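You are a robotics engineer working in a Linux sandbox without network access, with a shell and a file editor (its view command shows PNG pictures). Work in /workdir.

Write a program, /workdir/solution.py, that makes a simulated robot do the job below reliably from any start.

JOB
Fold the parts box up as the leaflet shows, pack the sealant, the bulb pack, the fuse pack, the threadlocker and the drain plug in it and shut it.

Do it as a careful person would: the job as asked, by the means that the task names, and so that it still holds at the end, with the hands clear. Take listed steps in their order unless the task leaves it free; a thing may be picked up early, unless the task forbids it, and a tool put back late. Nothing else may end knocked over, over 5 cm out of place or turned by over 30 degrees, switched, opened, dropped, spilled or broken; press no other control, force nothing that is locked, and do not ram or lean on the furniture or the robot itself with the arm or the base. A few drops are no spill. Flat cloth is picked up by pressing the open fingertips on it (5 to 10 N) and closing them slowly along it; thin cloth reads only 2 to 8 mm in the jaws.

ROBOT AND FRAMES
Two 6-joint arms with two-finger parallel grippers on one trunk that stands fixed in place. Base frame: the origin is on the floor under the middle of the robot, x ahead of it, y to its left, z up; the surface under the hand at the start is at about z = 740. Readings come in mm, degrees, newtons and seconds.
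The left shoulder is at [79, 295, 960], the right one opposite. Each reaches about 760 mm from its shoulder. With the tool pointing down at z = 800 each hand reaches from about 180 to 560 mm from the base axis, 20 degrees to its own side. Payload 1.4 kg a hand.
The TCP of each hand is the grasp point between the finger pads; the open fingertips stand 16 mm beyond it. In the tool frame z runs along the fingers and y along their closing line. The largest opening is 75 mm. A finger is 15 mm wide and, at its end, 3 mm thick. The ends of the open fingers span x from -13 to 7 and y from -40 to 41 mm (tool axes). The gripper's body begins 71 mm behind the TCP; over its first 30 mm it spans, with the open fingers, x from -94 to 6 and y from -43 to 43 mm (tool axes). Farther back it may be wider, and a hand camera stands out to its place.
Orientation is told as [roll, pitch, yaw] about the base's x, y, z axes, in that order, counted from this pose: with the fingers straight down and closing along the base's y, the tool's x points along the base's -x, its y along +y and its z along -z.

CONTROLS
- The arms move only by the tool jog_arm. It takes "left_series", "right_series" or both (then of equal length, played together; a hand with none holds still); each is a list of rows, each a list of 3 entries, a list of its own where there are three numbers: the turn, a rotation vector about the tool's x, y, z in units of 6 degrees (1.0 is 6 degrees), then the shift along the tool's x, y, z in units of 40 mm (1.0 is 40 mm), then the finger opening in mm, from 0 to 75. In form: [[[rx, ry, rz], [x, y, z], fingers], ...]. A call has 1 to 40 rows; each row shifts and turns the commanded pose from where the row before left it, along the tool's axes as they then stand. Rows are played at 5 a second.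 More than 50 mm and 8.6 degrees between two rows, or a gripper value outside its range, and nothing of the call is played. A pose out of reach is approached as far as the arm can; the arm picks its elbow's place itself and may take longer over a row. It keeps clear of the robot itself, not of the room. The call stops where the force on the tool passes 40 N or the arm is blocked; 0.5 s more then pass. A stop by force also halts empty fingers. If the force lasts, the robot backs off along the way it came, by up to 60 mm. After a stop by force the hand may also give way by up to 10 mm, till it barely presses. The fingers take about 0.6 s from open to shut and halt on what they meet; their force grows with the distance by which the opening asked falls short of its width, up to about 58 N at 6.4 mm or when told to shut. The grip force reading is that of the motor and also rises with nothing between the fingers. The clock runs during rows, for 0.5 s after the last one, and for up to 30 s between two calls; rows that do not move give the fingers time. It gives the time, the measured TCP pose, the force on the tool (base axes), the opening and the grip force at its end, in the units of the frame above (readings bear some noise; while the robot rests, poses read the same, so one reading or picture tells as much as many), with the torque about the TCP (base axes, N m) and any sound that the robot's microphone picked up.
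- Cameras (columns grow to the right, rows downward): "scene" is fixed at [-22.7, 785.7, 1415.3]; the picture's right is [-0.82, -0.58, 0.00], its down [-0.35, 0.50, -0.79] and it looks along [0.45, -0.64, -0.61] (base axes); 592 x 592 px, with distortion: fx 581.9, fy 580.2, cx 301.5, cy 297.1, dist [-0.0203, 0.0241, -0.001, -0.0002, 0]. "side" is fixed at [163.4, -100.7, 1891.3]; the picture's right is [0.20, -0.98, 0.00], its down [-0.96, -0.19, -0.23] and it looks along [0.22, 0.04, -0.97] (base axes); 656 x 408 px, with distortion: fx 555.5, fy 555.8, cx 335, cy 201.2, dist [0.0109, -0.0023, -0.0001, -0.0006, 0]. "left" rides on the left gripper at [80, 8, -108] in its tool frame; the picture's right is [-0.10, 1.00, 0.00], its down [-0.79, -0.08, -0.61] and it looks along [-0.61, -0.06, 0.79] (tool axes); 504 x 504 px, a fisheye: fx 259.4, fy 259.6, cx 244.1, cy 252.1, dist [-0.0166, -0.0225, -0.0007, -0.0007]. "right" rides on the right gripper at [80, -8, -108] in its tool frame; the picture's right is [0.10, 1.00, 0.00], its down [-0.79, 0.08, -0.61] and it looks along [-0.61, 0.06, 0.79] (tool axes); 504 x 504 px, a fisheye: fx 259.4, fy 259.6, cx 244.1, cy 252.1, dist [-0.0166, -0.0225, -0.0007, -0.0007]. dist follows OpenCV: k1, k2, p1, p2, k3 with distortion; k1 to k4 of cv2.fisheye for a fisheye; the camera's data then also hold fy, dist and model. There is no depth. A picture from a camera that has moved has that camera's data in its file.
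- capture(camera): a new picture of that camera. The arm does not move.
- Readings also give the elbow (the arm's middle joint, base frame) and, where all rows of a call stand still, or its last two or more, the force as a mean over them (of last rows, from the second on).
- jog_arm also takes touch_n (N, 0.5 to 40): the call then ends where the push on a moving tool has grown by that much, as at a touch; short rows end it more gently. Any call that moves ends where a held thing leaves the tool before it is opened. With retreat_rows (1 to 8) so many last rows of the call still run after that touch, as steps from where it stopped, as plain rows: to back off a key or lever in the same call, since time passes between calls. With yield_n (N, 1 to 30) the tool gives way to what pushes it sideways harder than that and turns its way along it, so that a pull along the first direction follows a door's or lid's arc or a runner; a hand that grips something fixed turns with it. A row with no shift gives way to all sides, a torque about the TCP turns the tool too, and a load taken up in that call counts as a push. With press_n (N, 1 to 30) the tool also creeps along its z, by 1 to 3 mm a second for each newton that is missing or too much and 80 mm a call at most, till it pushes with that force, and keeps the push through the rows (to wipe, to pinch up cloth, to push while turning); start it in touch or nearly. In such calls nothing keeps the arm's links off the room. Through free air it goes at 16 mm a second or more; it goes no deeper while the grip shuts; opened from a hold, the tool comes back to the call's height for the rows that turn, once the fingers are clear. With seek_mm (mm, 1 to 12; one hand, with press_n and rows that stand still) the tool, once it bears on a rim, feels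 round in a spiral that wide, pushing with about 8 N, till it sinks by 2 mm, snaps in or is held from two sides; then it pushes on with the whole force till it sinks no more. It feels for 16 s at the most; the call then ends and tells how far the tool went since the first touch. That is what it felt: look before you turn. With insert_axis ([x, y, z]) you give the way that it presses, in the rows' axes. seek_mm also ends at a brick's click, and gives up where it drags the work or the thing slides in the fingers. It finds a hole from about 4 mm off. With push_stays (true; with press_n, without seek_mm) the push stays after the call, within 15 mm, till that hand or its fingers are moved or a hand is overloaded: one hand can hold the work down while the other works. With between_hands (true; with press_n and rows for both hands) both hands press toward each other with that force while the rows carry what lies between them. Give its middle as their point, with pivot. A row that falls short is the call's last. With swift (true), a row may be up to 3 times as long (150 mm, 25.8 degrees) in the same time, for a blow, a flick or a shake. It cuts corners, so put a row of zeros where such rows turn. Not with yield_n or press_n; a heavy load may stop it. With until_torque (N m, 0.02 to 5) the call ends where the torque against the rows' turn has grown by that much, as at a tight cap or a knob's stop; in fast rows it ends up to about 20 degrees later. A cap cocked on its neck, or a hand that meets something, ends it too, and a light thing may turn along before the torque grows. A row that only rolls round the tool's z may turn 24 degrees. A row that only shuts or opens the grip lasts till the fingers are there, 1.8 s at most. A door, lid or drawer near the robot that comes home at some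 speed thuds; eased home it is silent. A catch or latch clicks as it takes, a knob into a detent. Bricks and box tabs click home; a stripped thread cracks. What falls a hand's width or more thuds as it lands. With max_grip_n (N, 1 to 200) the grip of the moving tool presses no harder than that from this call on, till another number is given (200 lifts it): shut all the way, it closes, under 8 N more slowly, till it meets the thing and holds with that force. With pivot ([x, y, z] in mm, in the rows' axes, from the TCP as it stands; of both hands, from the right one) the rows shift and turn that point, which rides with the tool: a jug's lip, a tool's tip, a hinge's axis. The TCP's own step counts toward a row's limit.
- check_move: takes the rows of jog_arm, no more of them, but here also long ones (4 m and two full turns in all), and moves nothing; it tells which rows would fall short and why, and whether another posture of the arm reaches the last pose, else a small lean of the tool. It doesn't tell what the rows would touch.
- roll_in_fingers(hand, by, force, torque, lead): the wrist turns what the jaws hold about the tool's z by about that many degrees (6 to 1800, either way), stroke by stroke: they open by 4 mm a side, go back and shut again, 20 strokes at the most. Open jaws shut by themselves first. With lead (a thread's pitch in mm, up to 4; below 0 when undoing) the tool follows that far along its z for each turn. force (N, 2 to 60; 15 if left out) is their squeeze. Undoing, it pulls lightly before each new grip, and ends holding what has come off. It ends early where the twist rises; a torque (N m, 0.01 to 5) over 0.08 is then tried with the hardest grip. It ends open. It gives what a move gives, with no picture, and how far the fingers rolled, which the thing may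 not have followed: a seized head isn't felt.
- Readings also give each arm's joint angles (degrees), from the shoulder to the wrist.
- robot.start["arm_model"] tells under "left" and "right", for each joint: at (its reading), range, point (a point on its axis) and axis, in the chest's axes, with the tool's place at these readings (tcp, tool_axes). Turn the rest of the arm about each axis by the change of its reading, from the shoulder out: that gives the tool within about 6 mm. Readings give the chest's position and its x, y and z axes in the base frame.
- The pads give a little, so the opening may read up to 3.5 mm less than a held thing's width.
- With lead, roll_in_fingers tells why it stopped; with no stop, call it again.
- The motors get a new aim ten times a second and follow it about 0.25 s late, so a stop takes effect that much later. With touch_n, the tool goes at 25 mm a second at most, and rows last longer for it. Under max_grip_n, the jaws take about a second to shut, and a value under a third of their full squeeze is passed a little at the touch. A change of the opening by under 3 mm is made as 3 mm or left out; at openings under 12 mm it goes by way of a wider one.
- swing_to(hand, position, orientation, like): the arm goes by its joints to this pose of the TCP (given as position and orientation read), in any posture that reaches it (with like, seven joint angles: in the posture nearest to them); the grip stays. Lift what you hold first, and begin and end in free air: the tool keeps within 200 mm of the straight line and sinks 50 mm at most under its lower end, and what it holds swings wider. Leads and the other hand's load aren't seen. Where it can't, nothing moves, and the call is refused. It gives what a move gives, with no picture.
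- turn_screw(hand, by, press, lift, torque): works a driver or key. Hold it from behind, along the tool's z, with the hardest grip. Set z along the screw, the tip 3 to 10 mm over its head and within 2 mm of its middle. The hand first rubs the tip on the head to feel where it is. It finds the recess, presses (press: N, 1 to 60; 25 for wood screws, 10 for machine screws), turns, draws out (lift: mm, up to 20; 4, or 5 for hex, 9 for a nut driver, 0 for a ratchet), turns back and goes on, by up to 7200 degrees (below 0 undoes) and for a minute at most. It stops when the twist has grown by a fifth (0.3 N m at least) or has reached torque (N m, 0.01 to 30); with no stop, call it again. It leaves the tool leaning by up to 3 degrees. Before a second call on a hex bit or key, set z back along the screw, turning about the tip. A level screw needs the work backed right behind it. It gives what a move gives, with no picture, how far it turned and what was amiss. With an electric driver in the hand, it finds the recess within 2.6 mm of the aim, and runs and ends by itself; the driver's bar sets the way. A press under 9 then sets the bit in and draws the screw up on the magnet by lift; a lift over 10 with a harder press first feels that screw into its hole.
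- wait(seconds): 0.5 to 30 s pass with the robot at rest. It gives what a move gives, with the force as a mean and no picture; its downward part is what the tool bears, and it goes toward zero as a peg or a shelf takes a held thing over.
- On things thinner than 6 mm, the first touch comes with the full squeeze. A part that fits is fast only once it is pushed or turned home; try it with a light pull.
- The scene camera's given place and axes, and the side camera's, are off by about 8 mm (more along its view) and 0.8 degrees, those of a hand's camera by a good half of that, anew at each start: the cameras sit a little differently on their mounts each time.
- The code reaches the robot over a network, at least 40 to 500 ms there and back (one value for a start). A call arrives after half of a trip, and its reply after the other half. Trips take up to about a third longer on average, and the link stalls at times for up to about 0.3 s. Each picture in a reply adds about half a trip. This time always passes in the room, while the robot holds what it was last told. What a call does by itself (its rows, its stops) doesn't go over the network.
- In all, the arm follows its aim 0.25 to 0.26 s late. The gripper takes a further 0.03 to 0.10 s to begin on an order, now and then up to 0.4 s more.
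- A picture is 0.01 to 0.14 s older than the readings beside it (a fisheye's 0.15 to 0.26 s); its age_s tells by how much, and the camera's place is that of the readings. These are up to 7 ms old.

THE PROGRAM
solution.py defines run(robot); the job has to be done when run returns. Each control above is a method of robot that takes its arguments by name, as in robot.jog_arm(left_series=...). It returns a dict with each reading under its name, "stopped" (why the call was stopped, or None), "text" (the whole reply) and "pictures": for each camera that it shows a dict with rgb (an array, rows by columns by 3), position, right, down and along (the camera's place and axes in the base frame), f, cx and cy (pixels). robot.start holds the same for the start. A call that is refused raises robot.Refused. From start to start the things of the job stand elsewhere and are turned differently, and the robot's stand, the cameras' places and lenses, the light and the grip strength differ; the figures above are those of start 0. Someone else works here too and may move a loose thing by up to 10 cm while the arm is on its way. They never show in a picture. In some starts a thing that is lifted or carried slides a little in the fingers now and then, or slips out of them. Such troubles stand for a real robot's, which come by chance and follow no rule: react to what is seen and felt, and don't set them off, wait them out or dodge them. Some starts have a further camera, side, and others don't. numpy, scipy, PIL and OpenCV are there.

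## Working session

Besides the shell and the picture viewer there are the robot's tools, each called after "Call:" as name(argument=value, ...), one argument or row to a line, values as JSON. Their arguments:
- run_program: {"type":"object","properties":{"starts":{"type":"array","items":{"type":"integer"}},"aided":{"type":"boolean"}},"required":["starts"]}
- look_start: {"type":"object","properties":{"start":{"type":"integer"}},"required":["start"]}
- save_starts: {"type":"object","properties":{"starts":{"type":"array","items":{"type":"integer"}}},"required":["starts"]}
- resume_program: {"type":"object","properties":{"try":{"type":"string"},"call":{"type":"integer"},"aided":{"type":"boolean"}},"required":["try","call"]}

Start 0 reads:
clock: 0.0
left_position: [332.9, 214.4, 988.8]
left_orientation: [0.4, -0.3, 0.1]
left_contact_force: [0.0, -0.1, 0.1]
left_moment: [-0.01, -0.01, 0.01]
left_grip_width: 75.1
left_finger_force: 0.1
left_joint angles: [15.3, 12.1, 0.0, 89.1, 78.6, 90.4, 15.4]
left_elbow: [133.0, 280.0, 1218.1]
right_position: [346.2, -498.2, 951.6]
right_orientation: [-0.8, -0.2, -0.2]
right_contact_force: [0.2, 0.4, -0.2]
right_moment: [-0.01, 0.03, 0.03]
right_grip_width: 75.1
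right_finger_force: 0.0
right_joint angles: [-30.7, 24.7, 0.0, 80.8, 73.9, 90.6, -30.5]
right_elbow: [171.9, -367.1, 1199.9]
chest position: [0.1, -0.1, 960.0]
chest axes: [[1.0, -0.0002, 0.0], [0.0002, 1.0, 0.0], [0.0, 0.0, 1.0]]
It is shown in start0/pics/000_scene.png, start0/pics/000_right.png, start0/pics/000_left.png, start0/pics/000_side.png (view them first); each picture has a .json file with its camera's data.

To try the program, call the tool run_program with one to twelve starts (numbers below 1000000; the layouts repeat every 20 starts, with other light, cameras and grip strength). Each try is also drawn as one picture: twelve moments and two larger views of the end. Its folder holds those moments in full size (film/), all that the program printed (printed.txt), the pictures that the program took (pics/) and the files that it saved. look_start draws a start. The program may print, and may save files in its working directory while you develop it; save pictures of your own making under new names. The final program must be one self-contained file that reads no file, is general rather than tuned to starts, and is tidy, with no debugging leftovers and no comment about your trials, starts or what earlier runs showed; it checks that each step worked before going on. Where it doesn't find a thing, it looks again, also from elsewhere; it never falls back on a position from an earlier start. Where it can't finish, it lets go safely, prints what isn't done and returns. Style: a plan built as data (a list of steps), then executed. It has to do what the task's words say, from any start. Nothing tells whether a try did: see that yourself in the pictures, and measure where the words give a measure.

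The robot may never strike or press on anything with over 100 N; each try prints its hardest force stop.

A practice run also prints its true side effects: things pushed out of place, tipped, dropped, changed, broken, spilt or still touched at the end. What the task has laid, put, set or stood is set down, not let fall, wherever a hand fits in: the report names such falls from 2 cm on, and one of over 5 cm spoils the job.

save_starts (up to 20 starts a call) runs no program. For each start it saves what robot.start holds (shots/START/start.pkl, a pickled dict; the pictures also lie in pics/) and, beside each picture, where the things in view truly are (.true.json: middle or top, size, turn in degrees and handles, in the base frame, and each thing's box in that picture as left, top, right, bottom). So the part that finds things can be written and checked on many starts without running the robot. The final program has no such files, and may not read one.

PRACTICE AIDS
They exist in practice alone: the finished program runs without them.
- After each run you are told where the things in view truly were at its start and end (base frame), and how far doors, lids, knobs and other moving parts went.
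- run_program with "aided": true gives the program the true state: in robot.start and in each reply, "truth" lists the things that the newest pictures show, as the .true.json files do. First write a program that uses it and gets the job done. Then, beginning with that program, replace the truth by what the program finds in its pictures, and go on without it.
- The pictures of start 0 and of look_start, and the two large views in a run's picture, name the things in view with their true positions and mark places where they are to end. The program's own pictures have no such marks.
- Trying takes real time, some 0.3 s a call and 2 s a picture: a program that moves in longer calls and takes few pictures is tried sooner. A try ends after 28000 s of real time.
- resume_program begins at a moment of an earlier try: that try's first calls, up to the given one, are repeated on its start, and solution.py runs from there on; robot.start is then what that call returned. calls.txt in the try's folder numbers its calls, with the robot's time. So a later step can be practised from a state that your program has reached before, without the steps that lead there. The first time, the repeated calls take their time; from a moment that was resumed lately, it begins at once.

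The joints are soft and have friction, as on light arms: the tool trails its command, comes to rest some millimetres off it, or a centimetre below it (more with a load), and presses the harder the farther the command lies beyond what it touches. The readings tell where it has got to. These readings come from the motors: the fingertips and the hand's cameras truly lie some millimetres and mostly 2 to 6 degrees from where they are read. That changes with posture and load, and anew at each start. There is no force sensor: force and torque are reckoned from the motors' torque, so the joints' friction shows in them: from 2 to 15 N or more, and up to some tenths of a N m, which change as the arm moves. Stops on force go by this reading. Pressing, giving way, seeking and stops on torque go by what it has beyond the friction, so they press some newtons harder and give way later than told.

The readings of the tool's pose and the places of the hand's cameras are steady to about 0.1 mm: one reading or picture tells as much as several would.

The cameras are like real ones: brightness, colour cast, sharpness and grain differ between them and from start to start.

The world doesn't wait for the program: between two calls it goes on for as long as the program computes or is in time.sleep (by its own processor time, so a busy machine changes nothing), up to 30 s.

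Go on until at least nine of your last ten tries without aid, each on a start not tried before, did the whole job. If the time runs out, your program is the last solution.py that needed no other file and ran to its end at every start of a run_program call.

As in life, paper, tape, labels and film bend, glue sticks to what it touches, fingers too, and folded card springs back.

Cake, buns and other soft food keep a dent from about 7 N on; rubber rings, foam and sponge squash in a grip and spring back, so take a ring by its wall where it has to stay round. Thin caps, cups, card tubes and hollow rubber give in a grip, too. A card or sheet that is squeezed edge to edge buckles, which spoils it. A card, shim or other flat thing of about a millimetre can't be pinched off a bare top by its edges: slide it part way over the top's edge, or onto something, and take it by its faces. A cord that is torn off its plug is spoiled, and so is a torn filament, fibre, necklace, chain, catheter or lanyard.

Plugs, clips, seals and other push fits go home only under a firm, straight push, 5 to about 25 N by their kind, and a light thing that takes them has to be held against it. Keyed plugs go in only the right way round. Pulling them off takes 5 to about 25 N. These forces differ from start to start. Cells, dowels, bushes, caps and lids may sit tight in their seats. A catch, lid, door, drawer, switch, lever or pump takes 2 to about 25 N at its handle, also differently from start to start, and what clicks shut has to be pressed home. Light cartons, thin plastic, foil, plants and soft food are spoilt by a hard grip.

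```bash
cd /workdir; ls -laR . | head -60; cat start0/pics/*.json; nproc; free -g; python3 -V
```

```text
.:
total 16
drwxr-xr-x  4 agent agent 4096 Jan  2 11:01 .
drwxr-xr-x 22 root  root  4096 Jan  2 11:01 ..
drwxr-xr-x  2 agent agent 4096 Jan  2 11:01 pics
drwxr-xr-x  3 agent agent 4096 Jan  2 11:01 start0

./pics:
total 8
drwxr-xr-x 2 agent agent 4096 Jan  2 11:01 .
drwxr-xr-x 4 agent agent 4096 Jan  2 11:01 ..

./start0:
total 12
drwxr-xr-x 3 agent agent 4096 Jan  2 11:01 .
drwxr-xr-x 4 agent agent 4096 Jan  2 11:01 ..
drwxr-xr-x 2 agent agent 4096 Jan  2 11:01 pics

./start0/pics:
total 1580
drwxr-xr-x 2 agent agent   4096 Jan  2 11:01 .
drwxr-xr-x 3 agent agent   4096 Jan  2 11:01 ..
-rw-r--r-- 1 agent agent    274 Jan  1  1970 000_left.json
-rw-r--r-- 1 agent agent 387855 Jan  1  1970 000_left.png
-rw-r--r-- 1 agent agent    277 Jan  1  1970 000_right.json
-rw-r--r-- 1 agent agent 320360 Jan  1  1970 000_right.png
-rw-r--r-- 1 agent agent    276 Jan  1  1970 000_scene.json
-rw-r--r-- 1 agent agent 442116 Jan  1  1970 000_scene.png
-rw-r--r-- 1 agent agent    276 Jan  1  1970 000_side.json
-rw-r--r-- 1 agent agent 436676 Jan  1  1970 000_side.png
{"position": [252.7, 221.0, 1096.6], "right": [0.0969, 0.9953, 0.0066], "down": [0.7849, -0.0805, 0.6143], "along": [0.612, -0.0543, -0.789], "f": 259.4, "cx": 244.1, "cy": 252.1, "fy": 259.6, "dist": [-0.0166, -0.0225, -0.0007, -0.0007], "model": "fisheye", "age_s": 0.159}{"position": [265.2, -503.7, 1059.7], "right": [-0.0932, 0.9956, -0.0152], "down": [0.7857, 0.0828, 0.6131], "along": [0.6116, 0.0452, -0.7899], "f": 259.4, "cx": 244.1, "cy": 252.1, "fy": 259.6, "dist": [-0.0166, -0.0225, -0.0007, -0.0007], "model": "fisheye", "age_s": 0.164}{"position": [-22.7, 785.7, 1415.3], "right": [-0.8172, -0.5764, 0.0], "down":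 [-0.3544, 0.5025, -0.7886], "along": [0.4546, -0.6444, -0.6149], "f": 581.9, "cx": 301.5, "cy": 297.1, "fy": 580.2, "dist": [-0.0203, 0.0241, -0.001, -0.0002, 0], "model": "radial", "age_s": 0.052}{"position": [163.4, -100.7, 1891.3], "right": [0.1952, -0.9808, 0.0], "down": [-0.9553, -0.1901, -0.2263], "along": [0.2219, 0.0442, -0.9741], "f": 555.5, "cx": 335.0, "cy": 201.2, "fy": 555.8, "dist": [0.0109, -0.0023, -0.0001, -0.0006, 0], "model": "radial", "age_s": 0.05}2
               total        used        free      shared  buff/cache   available
Mem:               3           0           3           0           0           3
Swap:              0           0           0
Python 3.13.15
```

View /workdir/start0/pics/000_scene.png

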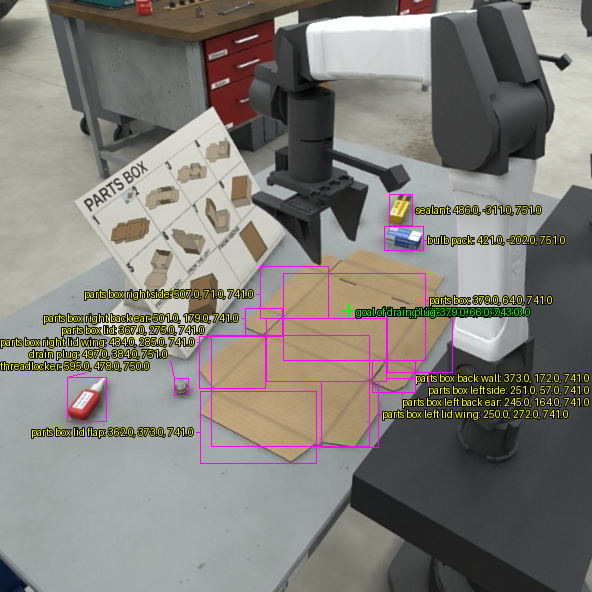

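View /workdir/start0/pics/000_right.png

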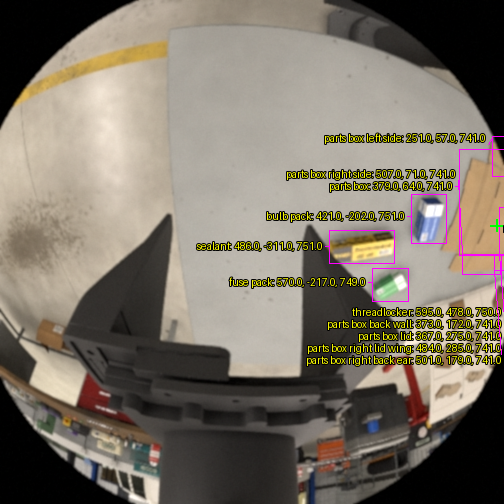

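View /workdir/start0/pics/000_left.png

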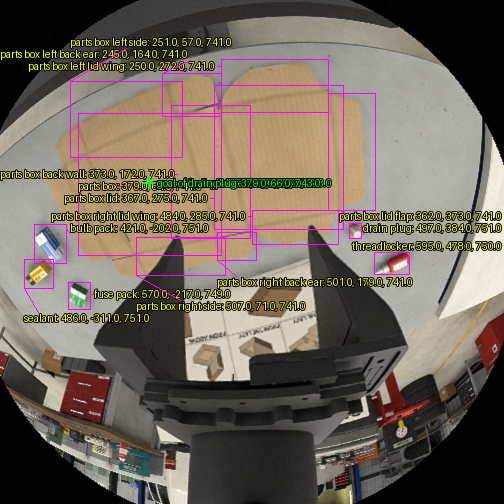

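View /workdir/start0/pics/000_side.png

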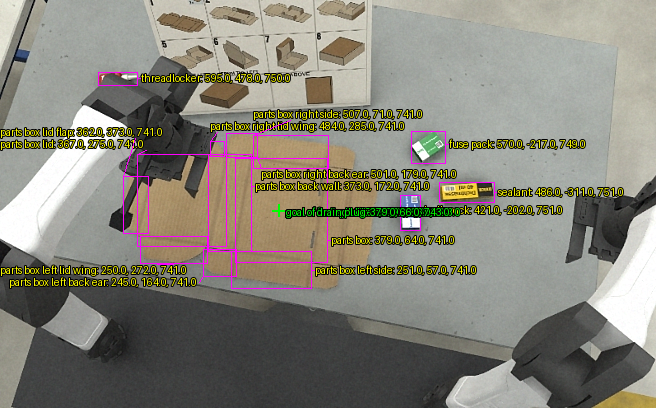

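Call:
save_starts(
  starts=[0,1,2,3,4,5,6,7,8,9,10,11,12,13,14,15,16,17,18,19],
)

```text
shots/0: start.pkl, pics/000_scene.true.json, pics/000_right.true.json, pics/000_left.true.json, pics/000_side.true.json
shots/1: start.pkl, pics/000_scene.true.json, pics/000_right.true.json, pics/000_left.true.json, pics/000_side.true.json
shots/2: start.pkl, pics/000_scene.true.json, pics/000_right.true.json, pics/000_left.true.json, pics/000_side.true.json
shots/3: start.pkl, pics/000_scene.true.json, pics/000_right.true.json, pics/000_left.true.json, pics/000_side.true.json
shots/4: start.pkl, pics/000_scene.true.json, pics/000_right.true.json, pics/000_left.true.json, pics/000_side.true.json
shots/5: start.pkl, pics/000_scene.true.json, pics/000_right.true.json, pics/000_left.true.json, pics/000_side.true.json
shots/6: start.pkl, pics/000_scene.true.json, pics/000_right.true.json, pics/000_left.true.json, pics/000_side.true.json
shots/7: start.pkl, pics/000_scene.true.json, pics/000_right.true.json, pics/000_left.true.json, pics/000_side.true.json
shots/8: start.pkl, pics/000_scene.true.json, pics/000_right.true.json, pics/000_left.true.json, pics/000_side.true.json
shots/9: start.pkl, pics/000_scene.true.json, pics/000_right.true.json, pics/000_left.true.json, pics/000_side.true.json
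shots/10: start.pkl, pics/000_scene.true.json, pics/000_right.true.json, pics/000_left.true.json, pics/000_side.true.json
shots/11: start.pkl, pics/000_scene.true.json, pics/000_right.true.json, pics/000_left.true.json, pics/000_side.true.json
shots/12: start.pkl, pics/000_scene.true.json, pics/000_right.true.json, pics/000_left.true.json, pics/000_side.true.json
shots/13: start.pkl, pics/000_scene.true.json, pics/000_right.true.json, pics/000_left.true.json, pics/000_side.true.json
shots/14: start.pkl, pics/000_scene.true.json, pics/000_right.true.json, pics/000_left.true.json, pics/000_side.true.json
shots/15: start.pkl, pics/000_scene.true.json, pics/000_right.true.json, pics/000_left.true.json, pics/000_side.true.json
shots/16: start.pkl, pics/000_scene.true.json, pics/000_right.true.json, pics/000_left.true.json, pics/000_side.true.json
shots/17: start.pkl, pics/000_scene.true.json, pics/000_right.true.json, pics/000_left.true.json, pics/000_side.true.json
shots/18: start.pkl, pics/000_scene.true.json, pics/000_right.true.json, pics/000_left.true.json, pics/000_side.true.json
shots/19: start.pkl, pics/000_scene.true.json, pics/000_right.true.json, pics/000_left.true.json, pics/000_side.true.json
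```

```bash
cd /workdir; ls shots/0 shots/0/pics; cat shots/0/pics/000_scene.true.json; echo; cat shots/0/pics/000_side.true.json; python3 -c "
import pickle
s=pickle.load(open('shots/0/start.pkl','rb'))
for k,v in s.items():
    if k!='pictures': print(k,v)
for k,v in s['pictures'].items(): print(k,{a:(b if a!='rgb' else b.shape) for a,b in v.items()})
"; pip list 2>/dev/null
```

```text
shots/0:
pics
start.pkl

shots/0/pics:
000_left.json
000_left.png
000_left.true.json
000_right.json
000_right.png
000_right.true.json
000_scene.json
000_scene.png
000_scene.true.json
000_side.json
000_side.png
000_side.true.json
{"time_s": 0.0, "things": [{"name": "parts box", "centre": [379.0, 64.0, 741.0], "size": [203.0, 163.0, 3.0], "yaw": 3.0, "tilt": 0, "foot_top_z": [740.0, 743.0], "box": [283, 273, 425, 360]}, {"name": "sealant", "centre": [486.0, -311.0, 751.0], "size": [105.0, 30.0, 22.0], "yaw": 105.0, "tilt": 0, "foot_top_z": [740.0, 762.0], "box": [389, 194, 412, 225]}, {"name": "parts box inside", "top": [379.0, 66.0, 743.0], "size": [176.0, 126.0], "yaw": 3.0}, {"name": "bulb pack", "centre": [421.0, -202.0, 751.0], "size": [70.0, 36.0, 23.0], "yaw": 12.0, "tilt": 0, "foot_top_z": [740.0, 763.0], "box": [384, 226, 423, 250]}, {"name": "fuse pack", "centre": [570.0, -217.0, 749.0], "size": [60.0, 40.0, 18.0], "yaw": -45.0, "tilt": 0, "foot_top_z": [740.0, 758.0]}, {"name": "threadlocker", "centre": [595.0, 478.0, 750.0], "size": [83.0, 32.0, 20.0], "yaw": -70.0, "tilt": 0, "foot_top_z": [740.0, 760.0], "box": [67, 377, 106, 421]}, {"name": "drain plug", "centre": [497.0, 384.0, 751.0], "size": [20.0, 20.0, 23.0], "yaw": 11.0, "tilt": 0, "foot_top_z": [740.0, 763.0], "box": [174, 378, 188, 395]}, {"name": "parts box back wall", "centre": [373.0, 172.0, 741.0], "moves": "turns",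 "axis": [1.0, 0.06, 0.0], "pivot": [375.0, 146.0, 741.0], "now": -0.0, "shut_open": [90.0, 0.0], "box": [266, 318, 386, 381]}, {"name": "parts box lid", "centre": [367.0, 275.0, 741.0], "moves": "turns", "axis": [1.0, 0.06, 0.0], "pivot": [372.0, 198.0, 741.0], "now": 0.0, "shut_open": [90.0, 0.0], "box": [211, 335, 369, 446]}, {"name": "parts box left lid wing", "centre": [250.0, 272.0, 741.0], "handles": [[233.0, 283.0, 741.0]], "moves": "turns", "axis": [-0.06, 1.0, 0.0], "pivot": [270.0, 270.0, 741.0], "now": 0.0, "shut_open": [90.0, 0.0], "box": [321, 381, 378, 447]}, {"name": "parts box left back ear", "centre": [245.0, 164.0, 741.0], "handles": [[255.0, 187.0, 741.0]], "moves": "turns", "axis": [1.0, 0.06, 0.0], "pivot": [246.0, 135.0, 741.0], "now": 0.0, "shut_open": [90.0, 0.0], "box": [372, 360, 415, 392]}, {"name": "parts box lid flap", "centre": [362.0, 373.0, 741.0], "handles": [[361.0, 388.0, 741.0]], "moves": "turns", "axis": [1.0, 0.06, 0.0], "pivot": [363.0, 351.0, 741.0], "now": 0.0, "shut_open": [90.0, 0.0], "box": [200, 391, 316, 463]}, {"name": "parts box right lid wing", "centre": [484.0, 285.0, 741.0], "handles": [[500.0, 298.0, 741.0]], "moves": "turns", "axis": [0.06, -1.0, 0.0], "pivot": [464.0, 280.0, 741.0], "now": 0.0, "shut_open": [90.0, 0.0], "box": [199, 336, 265, 388]}, {"name": "parts box right back ear", "centre": [501.0, 179.0, 741.0], "handles": [[495.0, 201.0, 741.0]], "moves": "turns", "axis": [1.0, 0.06, 0.0], "pivot": [503.0, 149.0, 741.0], "now": 0.0, "shut_open": [90.0, 0.0], "box": [245, 308, 282, 336]}, {"name": "parts box left side", "centre": [251.0, 57.0, 741.0], "moves": "turns", "axis": [-0.06, 1.0, 0.0], "pivot": [278.0, 58.0, 741.0], "now": 0.0, "shut_open": [90.0, 0.0], "box": [387, 309, 452, 372]}, {"name": "parts box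 right side", "centre": [507.0, 71.0, 741.0], "moves": "turns", "axis": [0.06, -1.0, 0.0], "pivot": [480.0, 70.0, 741.0], "now": 0.0, "shut_open": [90.0, 0.0], "box": [260, 266, 328, 318]}]}
{"time_s": 0.0, "things": [{"name": "parts box", "centre": [379.0, 64.0, 741.0], "size": [203.0, 163.0, 3.0], "yaw": 3.0, "tilt": 0, "foot_top_z": [740.0, 743.0], "box": [235, 158, 327, 262]}, {"name": "sealant", "centre": [486.0, -311.0, 751.0], "size": [105.0, 30.0, 22.0], "yaw": 105.0, "tilt": 0, "foot_top_z": [740.0, 762.0], "box": [439, 182, 494, 202]}, {"name": "parts box inside", "top": [379.0, 66.0, 743.0], "size": [176.0, 126.0], "yaw": 3.0}, {"name": "bulb pack", "centre": [421.0, -202.0, 751.0], "size": [70.0, 36.0, 23.0], "yaw": 12.0, "tilt": 0, "foot_top_z": [740.0, 763.0], "box": [400, 195, 420, 230]}, {"name": "fuse pack", "centre": [570.0, -217.0, 749.0], "size": [60.0, 40.0, 18.0], "yaw": -45.0, "tilt": 0, "foot_top_z": [740.0, 758.0], "box": [411, 131, 445, 163]}, {"name": "threadlocker", "centre": [595.0, 478.0, 750.0], "size": [83.0, 32.0, 20.0], "yaw": -70.0, "tilt": 0, "foot_top_z": [740.0, 760.0], "box": [98, 72, 137, 85]}, {"name": "drain plug", "centre": [497.0, 384.0, 751.0], "size": [20.0, 20.0, 23.0], "yaw": 11.0, "tilt": 0, "foot_top_z": [740.0, 763.0]}, {"name": "parts box back wall", "centre": [373.0, 172.0, 741.0], "moves": "turns", "axis": [1.0, 0.06, 0.0], "pivot": [375.0, 146.0, 741.0], "now": -0.0, "shut_open": [90.0, 0.0], "box": [208, 154, 251, 251]}, {"name": "parts box lid", "centre": [367.0, 275.0, 741.0], "moves": "turns", "axis": [1.0, 0.06, 0.0], "pivot": [372.0, 198.0, 741.0], "now": 0.0, "shut_open": [90.0, 0.0], "box": [137, 154, 226, 246]}, {"name": "parts box left lid wing", "centre": [250.0, 272.0, 741.0], "handles": [[233.0, 283.0, 741.0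]], "moves": "turns", "axis": [-0.06, 1.0, 0.0], "pivot": [270.0, 270.0, 741.0], "now": 0.0, "shut_open": [90.0, 0.0], "box": [140, 236, 207, 263]}, {"name": "parts box left back ear", "centre": [245.0, 164.0, 741.0], "handles": [[255.0, 187.0, 741.0]], "moves": "turns", "axis": [1.0, 0.06, 0.0], "pivot": [246.0, 135.0, 741.0], "now": 0.0, "shut_open": [90.0, 0.0], "box": [203, 249, 236, 276]}, {"name": "parts box lid flap", "centre": [362.0, 373.0, 741.0], "handles": [[361.0, 388.0, 741.0]], "moves": "turns", "axis": [1.0, 0.06, 0.0], "pivot": [363.0, 351.0, 741.0], "now": 0.0, "shut_open": [90.0, 0.0], "box": [123, 176, 148, 233]}, {"name": "parts box right lid wing", "centre": [484.0, 285.0, 741.0], "handles": [[500.0, 298.0, 741.0]], "moves": "turns", "axis": [0.06, -1.0, 0.0], "pivot": [464.0, 280.0, 741.0], "now": 0.0, "shut_open": [90.0, 0.0], "box": [210, 141, 224, 156]}, {"name": "parts box right back ear", "centre": [501.0, 179.0, 741.0], "handles": [[495.0, 201.0, 741.0]], "moves": "turns", "axis": [1.0, 0.06, 0.0], "pivot": [503.0, 149.0, 741.0], "now": 0.0, "shut_open": [90.0, 0.0], "box": [226, 133, 257, 157]}, {"name": "parts box left side", "centre": [251.0, 57.0, 741.0], "moves": "turns", "axis": [-0.06, 1.0, 0.0], "pivot": [278.0, 58.0, 741.0], "now": 0.0, "shut_open": [90.0, 0.0], "box": [231, 251, 311, 288]}, {"name": "parts box right side", "centre": [507.0, 71.0, 741.0], "moves": "turns", "axis": [0.06, -1.0, 0.0], "pivot": [480.0, 70.0, 741.0], "now": 0.0, "shut_open": [90.0, 0.0], "box": [253, 135, 328, 168]}]}stopped None
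text clock: 0.0
left_position: [332.9, 214.4, 988.8]
left_orientation: [0.4, -0.3, 0.1]
left_contact_force: [0.0, -0.1, 0.1]
left_moment: [-0.01, -0.01, 0.01]
left_grip_width: 75.1
left_finger_force: 0.1
left_joint angles: [15.3, 12.1, 0.0, 89.1, 78.6, 90.4, 15.4]
left_elbow: [133.0, 280.0, 1218.1]
right_position: [346.2, -498.2, 951.6]
right_orientation: [-0.8, -0.2, -0.2]
right_contact_force: [0.2, 0.4, -0.2]
right_moment: [-0.01, 0.03, 0.03]
right_grip_width: 75.1
right_finger_force: 0.0
right_joint angles: [-30.7, 24.7, 0.0, 80.8, 73.9, 90.6, -30.5]
right_elbow: [171.9, -367.1, 1199.9]
chest position: [0.1, -0.1, 960.0]
chest axes: [[1.0, -0.0002, 0.0], [0.0002, 1.0, 0.0], [0.0, 0.0, 1.0]]
clock 0.0
left_position [332.9, 214.4, 988.8]
left_orientation [0.4, -0.3, 0.1]
left_contact_force [0.0, -0.1, 0.1]
left_moment [-0.01, -0.01, 0.01]
left_grip_width 75.1
left_finger_force 0.1
left_joint angles [15.3, 12.1, 0.0, 89.1, 78.6, 90.4, 15.4]
left_elbow [133.0, 280.0, 1218.1]
right_position [346.2, -498.2, 951.6]
right_orientation [-0.8, -0.2, -0.2]
right_contact_force [0.2, 0.4, -0.2]
right_moment [-0.01, 0.03, 0.03]
right_grip_width 75.1
right_finger_force 0.0
right_joint angles [-30.7, 24.7, 0.0, 80.8, 73.9, 90.6, -30.5]
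right_elbow [171.9, -367.1, 1199.9]
chest position [0.1, -0.1, 960.0]
chest axes [[1.0, -0.0002, 0.0], [0.0002, 1.0, 0.0], [0.0, 0.0, 1.0]]
arm_model {'left': {'at': [15.33, 12.13, 0.0, 89.09, 78.61, 90.44, 15.4], 'range': [[-148.0, 173.0], [-88.0, 118.0], [0.0, 0.0], [2.0, 175.0], [-88.0, 88.0], [2.0, 178.0], [-118.0, 118.0]], 'point': [[60.0, 300.0, -40.9], [79.3, 294.7, 0.0], [79.3, 294.7, 0.0], [132.8, 280.0, 258.1], [375.8, 213.4, 269.3], [414.1, 202.9, 195.4], [376.2, 213.6, 160.0]], 'axis': [[0.0, 0.0, -1.0], [0.2644, 0.9644, 0.0], [0.0, 0.0, 0.0], [0.2644, 0.9644, 0.0], [0.2644, 0.9644, 0.0], [0.9644, -0.2644, 0.0029], [-0.0048, -0.0066, 1.0]], 'slides': [False, False, False, False, False, False, False], 'tcp': [332.8, 214.4, 28.8], 'tool_axes': [[-1.0, -0.0011, -0.0048], [-0.0012, 1.0, 0.0066], [0.0048, 0.0066, -1.0]]}, 'right': {'at': [-30.7, 24.72, 0.0, 80.75, 73.91, 90.6, -30.5], 'range': [[-148.0, 173.0], [-88.0, 118.0], [0.0, 0.0], [2.0, 175.0], [-88.0, 88.0], [2.0, 178.0], [-118.0, 118.0]], 'point': [[60.0, -300.0, -40.9], [77.2, -310.2, 0.0], [77.2, -310.2, 0.0], [172.1, -366.5, 239.8], [388.9, -495.3, 232.3], [423.6, -515.9, 158.7], [389.7, -496.2, 123.0]], 'axis': [[0.0, 0.0, 1.0], [0.5105, 0.8599, 0.0], [0.0, 0.0, 0.0], [0.5105, 0.8599, 0.0], [0.5105, 0.8599, 0.0], [-0.8598, 0.5105, -0.0108], [0.004, -0.0146, -0.9999]], 'slides': [False, False, False, False, False, False, False], 'tcp': [346.3, -498.0, -8.2], 'tool_axes': [[-1.0, 0.0035, -0.004], [0.0035, 0.9999, -0.0145], [0.004, -0.0146, -0.9999]]}}
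scene {'position': array([ -22.7,  785.7, 1415.3]), 'right': array([-0.8172, -0.5764,  0.    ]), 'down': array([-0.3544,  0.5025, -0.7886]), 'along': array([ 0.4546, -0.6444, -0.6149]), 'f': 581.9, 'cx': 301.5, 'cy': 297.1, 'fy': 580.2, 'dist': array([-0.0203,  0.0241, -0.001 , -0.0002,  0.    ]), 'model': 'radial', 'age_s': 0.052, 'rgb': (592, 592, 3)}
right {'position': array([ 265.2, -503.7, 1059.7]), 'right': array([-0.0932,  0.9956, -0.0152]), 'down': array([0.7857, 0.0828, 0.6131]), 'along': array([ 0.6116,  0.0452, -0.7899]), 'f': 259.4, 'cx': 244.1, 'cy': 252.1, 'fy': 259.6, 'dist': array([-0.0166, -0.0225, -0.0007, -0.0007]), 'model': 'fisheye', 'age_s': 0.164, 'rgb': (504, 504, 3)}
left {'position': array([ 252.7,  221. , 1096.6]), 'right': array([0.0969, 0.9953, 0.0066]), 'down': array([ 0.7849, -0.0805,  0.6143]), 'along': array([ 0.612 , -0.0543, -0.789 ]), 'f': 259.4, 'cx': 244.1, 'cy': 252.1, 'fy': 259.6, 'dist': array([-0.0166, -0.0225, -0.0007, -0.0007]), 'model': 'fisheye', 'age_s': 0.159, 'rgb': (504, 504, 3)}
side {'position': array([ 163.4, -100.7, 1891.3]), 'right': array([ 0.1952, -0.9808,  0.    ]), 'down': array([-0.9553, -0.1901, -0.2263]), 'along': array([ 0.2219,  0.0442, -0.9741]), 'f': 555.5, 'cx': 335.0, 'cy': 201.2, 'fy': 555.8, 'dist': array([ 0.0109, -0.0023, -0.0001, -0.0006,  0.    ]), 'model': 'radial', 'age_s': 0.05, 'rgb': (408, 656, 3)}
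```

```bash
cd /workdir; mkdir -p v; python3 -c "
import pickle,json,glob,cv2,numpy as np
for i in range(20):
    s=pickle.load(open(f'shots/{i}/start.pkl','rb'))
    T={}
    for f in glob.glob(f'shots/{i}/pics/*.true.json'):
        for t in json.load(open(f))['things']: T[t['name']]=t
    print(i,list(s['pictures']),s['left_position'],s['right_position'],s['chest position'],s['pictures']['scene']['position'],s['pictures']['scene']['rgb'].shape, s['pictures'].get('side',{}).get('position'))
    for n in ['parts box','sealant','bulb pack','fuse pack','threadlocker','drain plug']:
        if n in T: print('    ',n,T[n]['centre'],T[n]['size'],T[n]['yaw'])
    print('    other',[n for n in T if not n.startswith('parts box') and n not in ['sealant','bulb pack','fuse pack','threadlocker','drain plug']],[n[10:] for n in T if n.startswith('parts box')] if i<3 else '')
ims=[]
for i in range(20):
    s=pickle.load(open(f'shots/{i}/start.pkl','rb'))
    im=cv2.resize(s['pictures']['scene']['rgb'][:,:,::-1],(400,400),interpolation=cv2.INTER_AREA).copy()
    cv2.putText(im,str(i),(5,25),0,1,(0,0,255),2)
    ims.append(im)
cv2.imwrite('v/m.png',np.vstack([np.hstack(ims[r*5:r*5+5]) for r in range(4)]))
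"; python3 -c "import cv2,scipy,numpy;print(cv2.__version__,scipy.__version__,numpy.__version__)"; python3 -c "import mujoco" ; python3 -c "import matplotlib"; which gcc g++
```

```text
0 ['scene', 'right', 'left', 'side'] [332.9, 214.4, 988.8] [346.2, -498.2, 951.6] [0.1, -0.1, 960.0] [ -22.7  785.7 1415.3] (592, 592, 3) [ 163.4 -100.7 1891.3]
     parts box [379.0, 64.0, 741.0] [203.0, 163.0, 3.0] 3.0
     sealant [486.0, -311.0, 751.0] [105.0, 30.0, 22.0] 105.0
     bulb pack [421.0, -202.0, 751.0] [70.0, 36.0, 23.0] 12.0
     fuse pack [570.0, -217.0, 749.0] [60.0, 40.0, 18.0] -45.0
     threadlocker [595.0, 478.0, 750.0] [83.0, 32.0, 20.0] -70.0
     drain plug [497.0, 384.0, 751.0] [20.0, 20.0, 23.0] 11.0
    other [] ['', 'inside', 'back wall', 'lid', 'left lid wing', 'left back ear', 'lid flap', 'right lid wing', 'right back ear', 'left side', 'right side']
1 ['scene', 'right', 'left', 'side'] [267.1, 62.7, 990.3] [289.3, -165.6, 1008.6] [-0.1, -0.1, 960.1] [ 130.8 -838.9 1450.6] (592, 592, 3) [  48.1  -16.7 1912.7]
     parts box [320.0, -111.0, 741.0] [203.0, 163.0, 3.0] 9.0
     sealant [536.0, -402.0, 751.0] [105.0, 30.0, 22.0] 80.0
     bulb pack [217.0, -377.0, 751.0] [70.0, 36.0, 23.0] 62.0
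     fuse pack [498.0, -258.0, 749.0] [60.0, 40.0, 18.0] -137.0
     threadlocker [394.0, 454.0, 750.0] [83.0, 32.0, 20.0] 131.0
     drain plug [405.0, 257.0, 751.0] [20.0, 20.0, 23.0] -119.0
    other [] ['', 'inside', 'lid', 'back wall', 'left lid wing', 'front wall', 'left back ear', 'lid flap', 'wall top', 'right lid wing', 'left front ear']
2 ['scene', 'right', 'left', 'side'] [297.1, 406.7, 949.8] [262.8, -585.4, 954.2] [0.0, 0.0, 960.0] [ 329.  -677.8 1675.8] (592, 592, 3) [ 221.8  -41.4 1869.2]
     parts box [470.0, -123.0, 741.0] [203.0, 163.0, 3.0] 19.0
     sealant [541.0, -396.0, 751.0] [105.0, 30.0, 22.0] 0.0
     bulb pack [395.0, -419.0, 751.0] [70.0, 36.0, 23.0] 130.0
     fuse pack [648.0, -480.0, 749.0] [60.0, 40.0, 18.0] -171.0
     threadlocker [433.0, 400.0, 750.0] [83.0, 32.0, 20.0] 143.0
     drain plug [523.0, 240.0, 751.0] [20.0, 20.0, 23.0] -11.0
    other [] ['', 'inside', 'lid flap', 'left front ear', 'lid', 'right lid wing', 'left lid wing', 'inner wall']
3 ['scene', 'right', 'left', 'side'] [306.9, 382.8, 951.1] [307.3, -246.5, 999.3] [-0.0, -0.2, 959.9] [  38.4 -843.2 1412.7] (592, 592, 3) [ 562.3  109.1 1859.1]
     parts box [343.0, -167.0, 741.0] [203.0, 163.0, 3.0] 3.0
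     sealant [563.0, -510.0, 751.0] [105.0, 30.0, 22.0] 130.0
     bulb pack [400.0, -453.0, 751.0] [70.0, 36.0, 23.0] -69.0
     fuse pack [684.0, -387.0, 749.0] [60.0, 40.0, 18.0] 164.0
     threadlocker [479.0, 202.0, 750.0] [83.0, 32.0, 20.0] 177.0
     drain plug [560.0, 269.0, 751.0] [20.0, 20.0, 23.0] 148.0
    other [] 
4 ['scene', 'right', 'left', 'side'] [301.0, 134.8, 951.1] [295.8, -154.3, 1002.3] [-0.0, -0.2, 959.9] [ -37.3 1071.  1678.6] (592, 592, 3) [ 686.4  -18.9 1846. ]
     parts box [482.0, 3.0, 741.0] [203.0, 163.0, 3.0] -2.0
     sealant [426.0, -310.0, 751.0] [105.0, 30.0, 22.0] -28.0
     bulb pack [319.0, -212.0, 751.0] [70.0, 36.0, 23.0] -124.0
     fuse pack [498.0, -396.0, 749.0] [60.0, 40.0, 18.0] 148.0
     threadlocker [237.0, 324.0, 750.0] [83.0, 32.0, 20.0] -104.0
     drain plug [349.0, 532.0, 751.0] [20.0, 20.0, 23.0] -120.0
    other [] 
5 ['scene', 'right', 'left', 'side'] [357.3, 163.9, 952.2] [278.4, -442.6, 999.2] [0.0, 0.1, 960.1] [1162.1 -160.6 1609.7] (592, 592, 3) [ 215.   -88.9 1865.1]
     parts box [446.0, 86.0, 741.0] [203.0, 163.0, 3.0] 23.0
     sealant [748.0, -242.0, 751.0] [105.0, 30.0, 22.0] -82.0
     bulb pack [456.0, -261.0, 751.0] [70.0, 36.0, 23.0] -22.0
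     fuse pack [652.0, -153.0, 749.0] [60.0, 40.0, 18.0] -112.0
     threadlocker [724.0, 477.0, 750.0] [83.0, 32.0, 20.0] 104.0
     drain plug [539.0, 408.0, 751.0] [20.0, 20.0, 23.0] -82.0
    other [] 
6 ['scene', 'right', 'left', 'side'] [296.2, 155.2, 988.4] [273.4, -448.8, 973.4] [-0.1, 0.1, 959.8] [ 506.2  782.8 1466.4] (592, 592, 3) [ -209.3 -1014.4  1385.1]
     parts box [413.0, 35.0, 741.0] [203.0, 163.0, 3.0] 34.0
     sealant [361.0, -272.0, 751.0] [105.0, 30.0, 22.0] -147.0
     bulb pack [533.0, -184.0, 751.0] [70.0, 36.0, 23.0] 60.0
     fuse pack [615.0, -315.0, 749.0] [60.0, 40.0, 18.0] -44.0
     threadlocker [375.0, 461.0, 750.0] [83.0, 32.0, 20.0] -85.0
     drain plug [454.0, 446.0, 751.0] [20.0, 20.0, 23.0] 142.0
    other [] 
7 ['scene', 'right', 'left', 'side'] [332.0, 209.6, 951.6] [285.5, -429.8, 984.9] [-0.2, 0.0, 960.1] [1137.3  347.2 1459.6] (592, 592, 3) [ -52.4  958.2 1178. ]
     parts box [304.0, 31.0, 741.0] [203.0, 163.0, 3.0] 30.0
     sealant [280.0, -279.0, 751.0] [105.0, 30.0, 22.0] 176.0
     bulb pack [453.0, -206.0, 751.0] [70.0, 36.0, 23.0] 13.0
     fuse pack [643.0, -234.0, 749.0] [60.0, 40.0, 18.0] 91.0
     threadlocker [225.0, 573.0, 750.0] [83.0, 32.0, 20.0] -4.0
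     drain plug [395.0, 497.0, 751.0] [20.0, 20.0, 23.0] 39.0
    other ['leaflet'] 
8 ['scene', 'right', 'left', 'side'] [311.6, 362.6, 950.2] [331.1, -336.1, 951.5] [-0.0, 0.1, 960.1] [1237.  -309.4 1859. ] (592, 592, 3) [-1.1000e+00  4.5800e+01  1.8566e+03]
     parts box [298.0, -172.0, 741.0] [203.0, 163.0, 3.0] 1.0
     sealant [592.0, -437.0, 751.0] [105.0, 30.0, 22.0] -132.0
     bulb pack [399.0, -439.0, 751.0] [70.0, 36.0, 23.0] -45.0
     fuse pack [224.0, -457.0, 749.0] [60.0, 40.0, 18.0] -90.0
     threadlocker [265.0, 352.0, 750.0] [83.0, 32.0, 20.0] 1.0
     drain plug [384.0, 218.0, 751.0] [20.0, 20.0, 23.0] -134.0
    other [] 
9 ['scene', 'right', 'left', 'side'] [269.0, 54.3, 952.2] [210.0, -511.4, 981.2] [-0.1, 0.0, 960.1] [ 942.9 -455.5 1550.4] (592, 592, 3) [  93.2  -71.1 1868.9]
     parts box [296.0, -104.0, 741.0] [203.0, 163.0, 3.0] -15.0
     sealant [316.0, -409.0, 751.0] [105.0, 30.0, 22.0] 34.0
     bulb pack [434.0, -324.0, 751.0] [70.0, 36.0, 23.0] -21.0
     fuse pack [449.0, -467.0, 749.0] [60.0, 40.0, 18.0] 113.0
     threadlocker [215.0, 317.0, 750.0] [83.0, 32.0, 20.0] 70.0
     drain plug [527.0, 417.0, 751.0] [20.0, 20.0, 23.0] 157.0
    other [] 
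10 ['scene', 'right', 'left', 'side'] [326.3, 77.0, 952.1] [213.0, -513.5, 982.7] [0.0, -0.1, 960.0] [ 986.2  485.7 1474.5] (592, 592, 3) [  69.7  -30.1 2155.8]
     parts box [468.0, -142.0, 741.0] [203.0, 163.0, 3.0] 26.0
     sealant [396.0, -414.0, 751.0] [105.0, 30.0, 22.0] 17.0
     bulb pack [552.0, -448.0, 751.0] [70.0, 36.0, 23.0] 150.0
     fuse pack [702.0, -467.0, 749.0] [60.0, 40.0, 18.0] 85.0
     threadlocker [547.0, 233.0, 750.0] [83.0, 32.0, 20.0] -17.0
     drain plug [670.0, 329.0, 751.0] [20.0, 20.0, 23.0] -179.0
    other [] 
11 ['scene', 'right', 'left', 'side'] [324.5, 524.7, 954.8] [265.5, -461.8, 981.9] [-0.0, -0.1, 960.0] [  70.2 -418.7 1697.9] (592, 592, 3) [ 110.1  214.7 1813.7]
     parts box [433.0, 45.0, 741.0] [203.0, 163.0, 3.0] 29.0
     sealant [704.0, -301.0, 751.0] [105.0, 30.0, 22.0] 166.0
     bulb pack [315.0, -259.0, 751.0] [70.0, 36.0, 23.0] 129.0
     fuse pack [591.0, -386.0, 749.0] [60.0, 40.0, 18.0] 58.0
     threadlocker [343.0, 450.0, 750.0] [83.0, 32.0, 20.0] -27.0
     drain plug [463.0, 432.0, 751.0] [20.0, 20.0, 23.0] 25.0
    other [] 
12 ['scene', 'right', 'left', 'side'] [303.5, 392.6, 948.3] [299.2, -256.2, 1017.7] [0.1, 0.0, 960.0] [1061.8  536.5 1740. ] (592, 592, 3) [  64.8   79.4 1815. ]
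     parts box [288.0, -94.0, 741.0] [203.0, 163.0, 3.0] -5.0
     sealant [474.0, -387.0, 751.0] [105.0, 30.0, 22.0] -168.0
     bulb pack [358.0, -357.0, 751.0] [70.0, 36.0, 23.0] -22.0
     fuse pack [344.0, -517.0, 749.0] [60.0, 40.0, 18.0] -180.0
     threadlocker [337.0, 346.0, 750.0] [83.0, 32.0, 20.0] 19.0
     drain plug [467.0, 276.0, 751.0] [20.0, 20.0, 23.0] -38.0
    other [] 
13 ['scene', 'right', 'left', 'side'] [302.0, 394.2, 950.7] [348.5, -251.7, 951.1] [-0.1, 0.1, 960.0] [ 181.7 -847.  1444.7] (592, 592, 3) [ 128.   248.2 1814. ]
     parts box [391.0, -147.0, 741.0] [203.0, 163.0, 3.0] 14.0
     sealant [238.0, -336.0, 751.0] [105.0, 30.0, 22.0] -82.0
     bulb pack [632.0, -450.0, 751.0] [70.0, 36.0, 23.0] -46.0
     fuse pack [368.0, -441.0, 749.0] [60.0, 40.0, 18.0] 86.0
     threadlocker [576.0, 255.0, 750.0] [83.0, 32.0, 20.0] -77.0
     drain plug [437.0, 315.0, 751.0] [20.0, 20.0, 23.0] 55.0
    other [] 
14 ['scene', 'right', 'left', 'side'] [380.6, 195.2, 952.2] [282.9, -438.6, 951.1] [0.0, -0.0, 960.0] [1040.5  469.2 1410.9] (592, 592, 3) [ 136.2   57.2 1855.9]
     parts box [334.0, 32.0, 741.0] [203.0, 163.0, 3.0] -17.0
     sealant [492.0, -147.0, 751.0] [105.0, 30.0, 22.0] -99.0
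     bulb pack [297.0, -254.0, 751.0] [70.0, 36.0, 23.0] 112.0
     fuse pack [416.0, -240.0, 749.0] [60.0, 40.0, 18.0] 92.0
     threadlocker [281.0, 497.0, 750.0] [83.0, 32.0, 20.0] -114.0
     drain plug [494.0, 399.0, 751.0] [20.0, 20.0, 23.0] 122.0
    other [] 
15 ['scene', 'right', 'left', 'side'] [273.6, 1.9, 953.0] [348.8, -324.1, 951.9] [0.1, -0.1, 959.9] [ 145.  1010.8 1520.4] (592, 592, 3) [ 224.8 -249.9 1813.7]
     parts box [373.0, -148.0, 741.0] [203.0, 163.0, 3.0] -14.0
     sealant [467.0, -458.0, 751.0] [105.0, 30.0, 22.0] 56.0
     bulb pack [693.0, -339.0, 751.0] [70.0, 36.0, 23.0] -76.0
     fuse pack [293.0, -442.0, 749.0] [60.0, 40.0, 18.0] -126.0
     threadlocker [496.0, 308.0, 750.0] [83.0, 32.0, 20.0] -16.0
     drain plug [257.0, 165.0, 751.0] [20.0, 20.0, 23.0] 86.0
    other [] 
16 ['scene', 'right', 'left', 'side'] [355.5, 170.8, 952.0] [306.4, -130.7, 1010.4] [-0.1, -0.1, 960.0] [ 203.5  870.3 1361.7] (592, 592, 3) [  53.3  148.5 1795. ]
     parts box [384.0, 9.0, 741.0] [203.0, 163.0, 3.0] -9.0
     sealant [285.0, -258.0, 751.0] [105.0, 30.0, 22.0] 161.0
     bulb pack [405.0, -269.0, 751.0] [70.0, 36.0, 23.0] -140.0
     fuse pack [425.0, -374.0, 749.0] [60.0, 40.0, 18.0] -123.0
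     threadlocker [415.0, 492.0, 750.0] [83.0, 32.0, 20.0] 54.0
     drain plug [496.0, 460.0, 751.0] [20.0, 20.0, 23.0] 87.0
    other [] 
17 ['scene', 'right', 'left', 'side'] [267.1, 53.5, 952.2] [303.1, -250.7, 1018.1] [-0.1, 0.1, 960.0] [ 859.7   73.6 1646.7] (592, 592, 3) [  30.8  743.7 1202.4]
     parts box [295.0, -48.0, 741.0] [203.0, 163.0, 3.0] -8.0
     sealant [353.0, -336.0, 751.0] [105.0, 30.0, 22.0] -135.0
     bulb pack [533.0, -303.0, 751.0] [70.0, 36.0, 23.0] -48.0
     fuse pack [357.0, -486.0, 749.0] [60.0, 40.0, 18.0] 144.0
     threadlocker [535.0, 301.0, 750.0] [83.0, 32.0, 20.0] -25.0
     drain plug [369.0, 314.0, 751.0] [20.0, 20.0, 23.0] 178.0
    other [] 
18 ['scene', 'right', 'left', 'side'] [341.2, 504.9, 953.7] [252.0, -475.6, 1000.1] [-0.0, -0.2, 960.0] [ 882.8  739.7 1385. ] (592, 592, 3) [ 144.7   88.2 1843.2]
     parts box [433.0, 39.0, 741.0] [203.0, 163.0, 3.0] -176.0
     sealant [579.0, -342.0, 751.0] [105.0, 30.0, 22.0] 100.0
     bulb pack [504.0, -471.0, 751.0] [70.0, 36.0, 23.0] 134.0
     fuse pack [667.0, -386.0, 749.0] [60.0, 40.0, 18.0] 82.0
     threadlocker [654.0, 346.0, 750.0] [83.0, 32.0, 20.0] -84.0
     drain plug [594.0, 447.0, 751.0] [20.0, 20.0, 23.0] -119.0
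    other [] 
19 ['scene', 'right', 'left', 'side'] [273.8, -8.1, 953.1] [178.7, -531.7, 986.3] [0.1, -0.0, 959.9] [ 303.4 -755.2 1600. ] (592, 592, 3) [ 104.4  -25.2 1762.4]
     parts box [420.0, -193.0, 741.0] [203.0, 163.0, 3.0] 5.0
     sealant [403.0, -548.0, 751.0] [105.0, 30.0, 22.0] 172.0
     bulb pack [416.0, -442.0, 751.0] [70.0, 36.0, 23.0] 29.0
     fuse pack [526.0, -461.0, 749.0] [60.0, 40.0, 18.0] 35.0
     threadlocker [373.0, 213.0, 750.0] [83.0, 32.0, 20.0] 124.0
     drain plug [683.0, 219.0, 751.0] [20.0, 20.0, 23.0] -46.0
    other [] 
4.12.0 1.16.1 2.3.5Traceback (most recent call last):
  File "<string>", line 1, in <module>
    import matplotlib
ModuleNotFoundError: No module named 'matplotlib'
which: no gcc in (/usr/local/sbin:/usr/local/bin:/usr/sbin:/usr/bin:/sbin:/bin)
which: no g++ in (/usr/local/sbin:/usr/local/bin:/usr/sbin:/usr/bin:/sbin:/bin)
```

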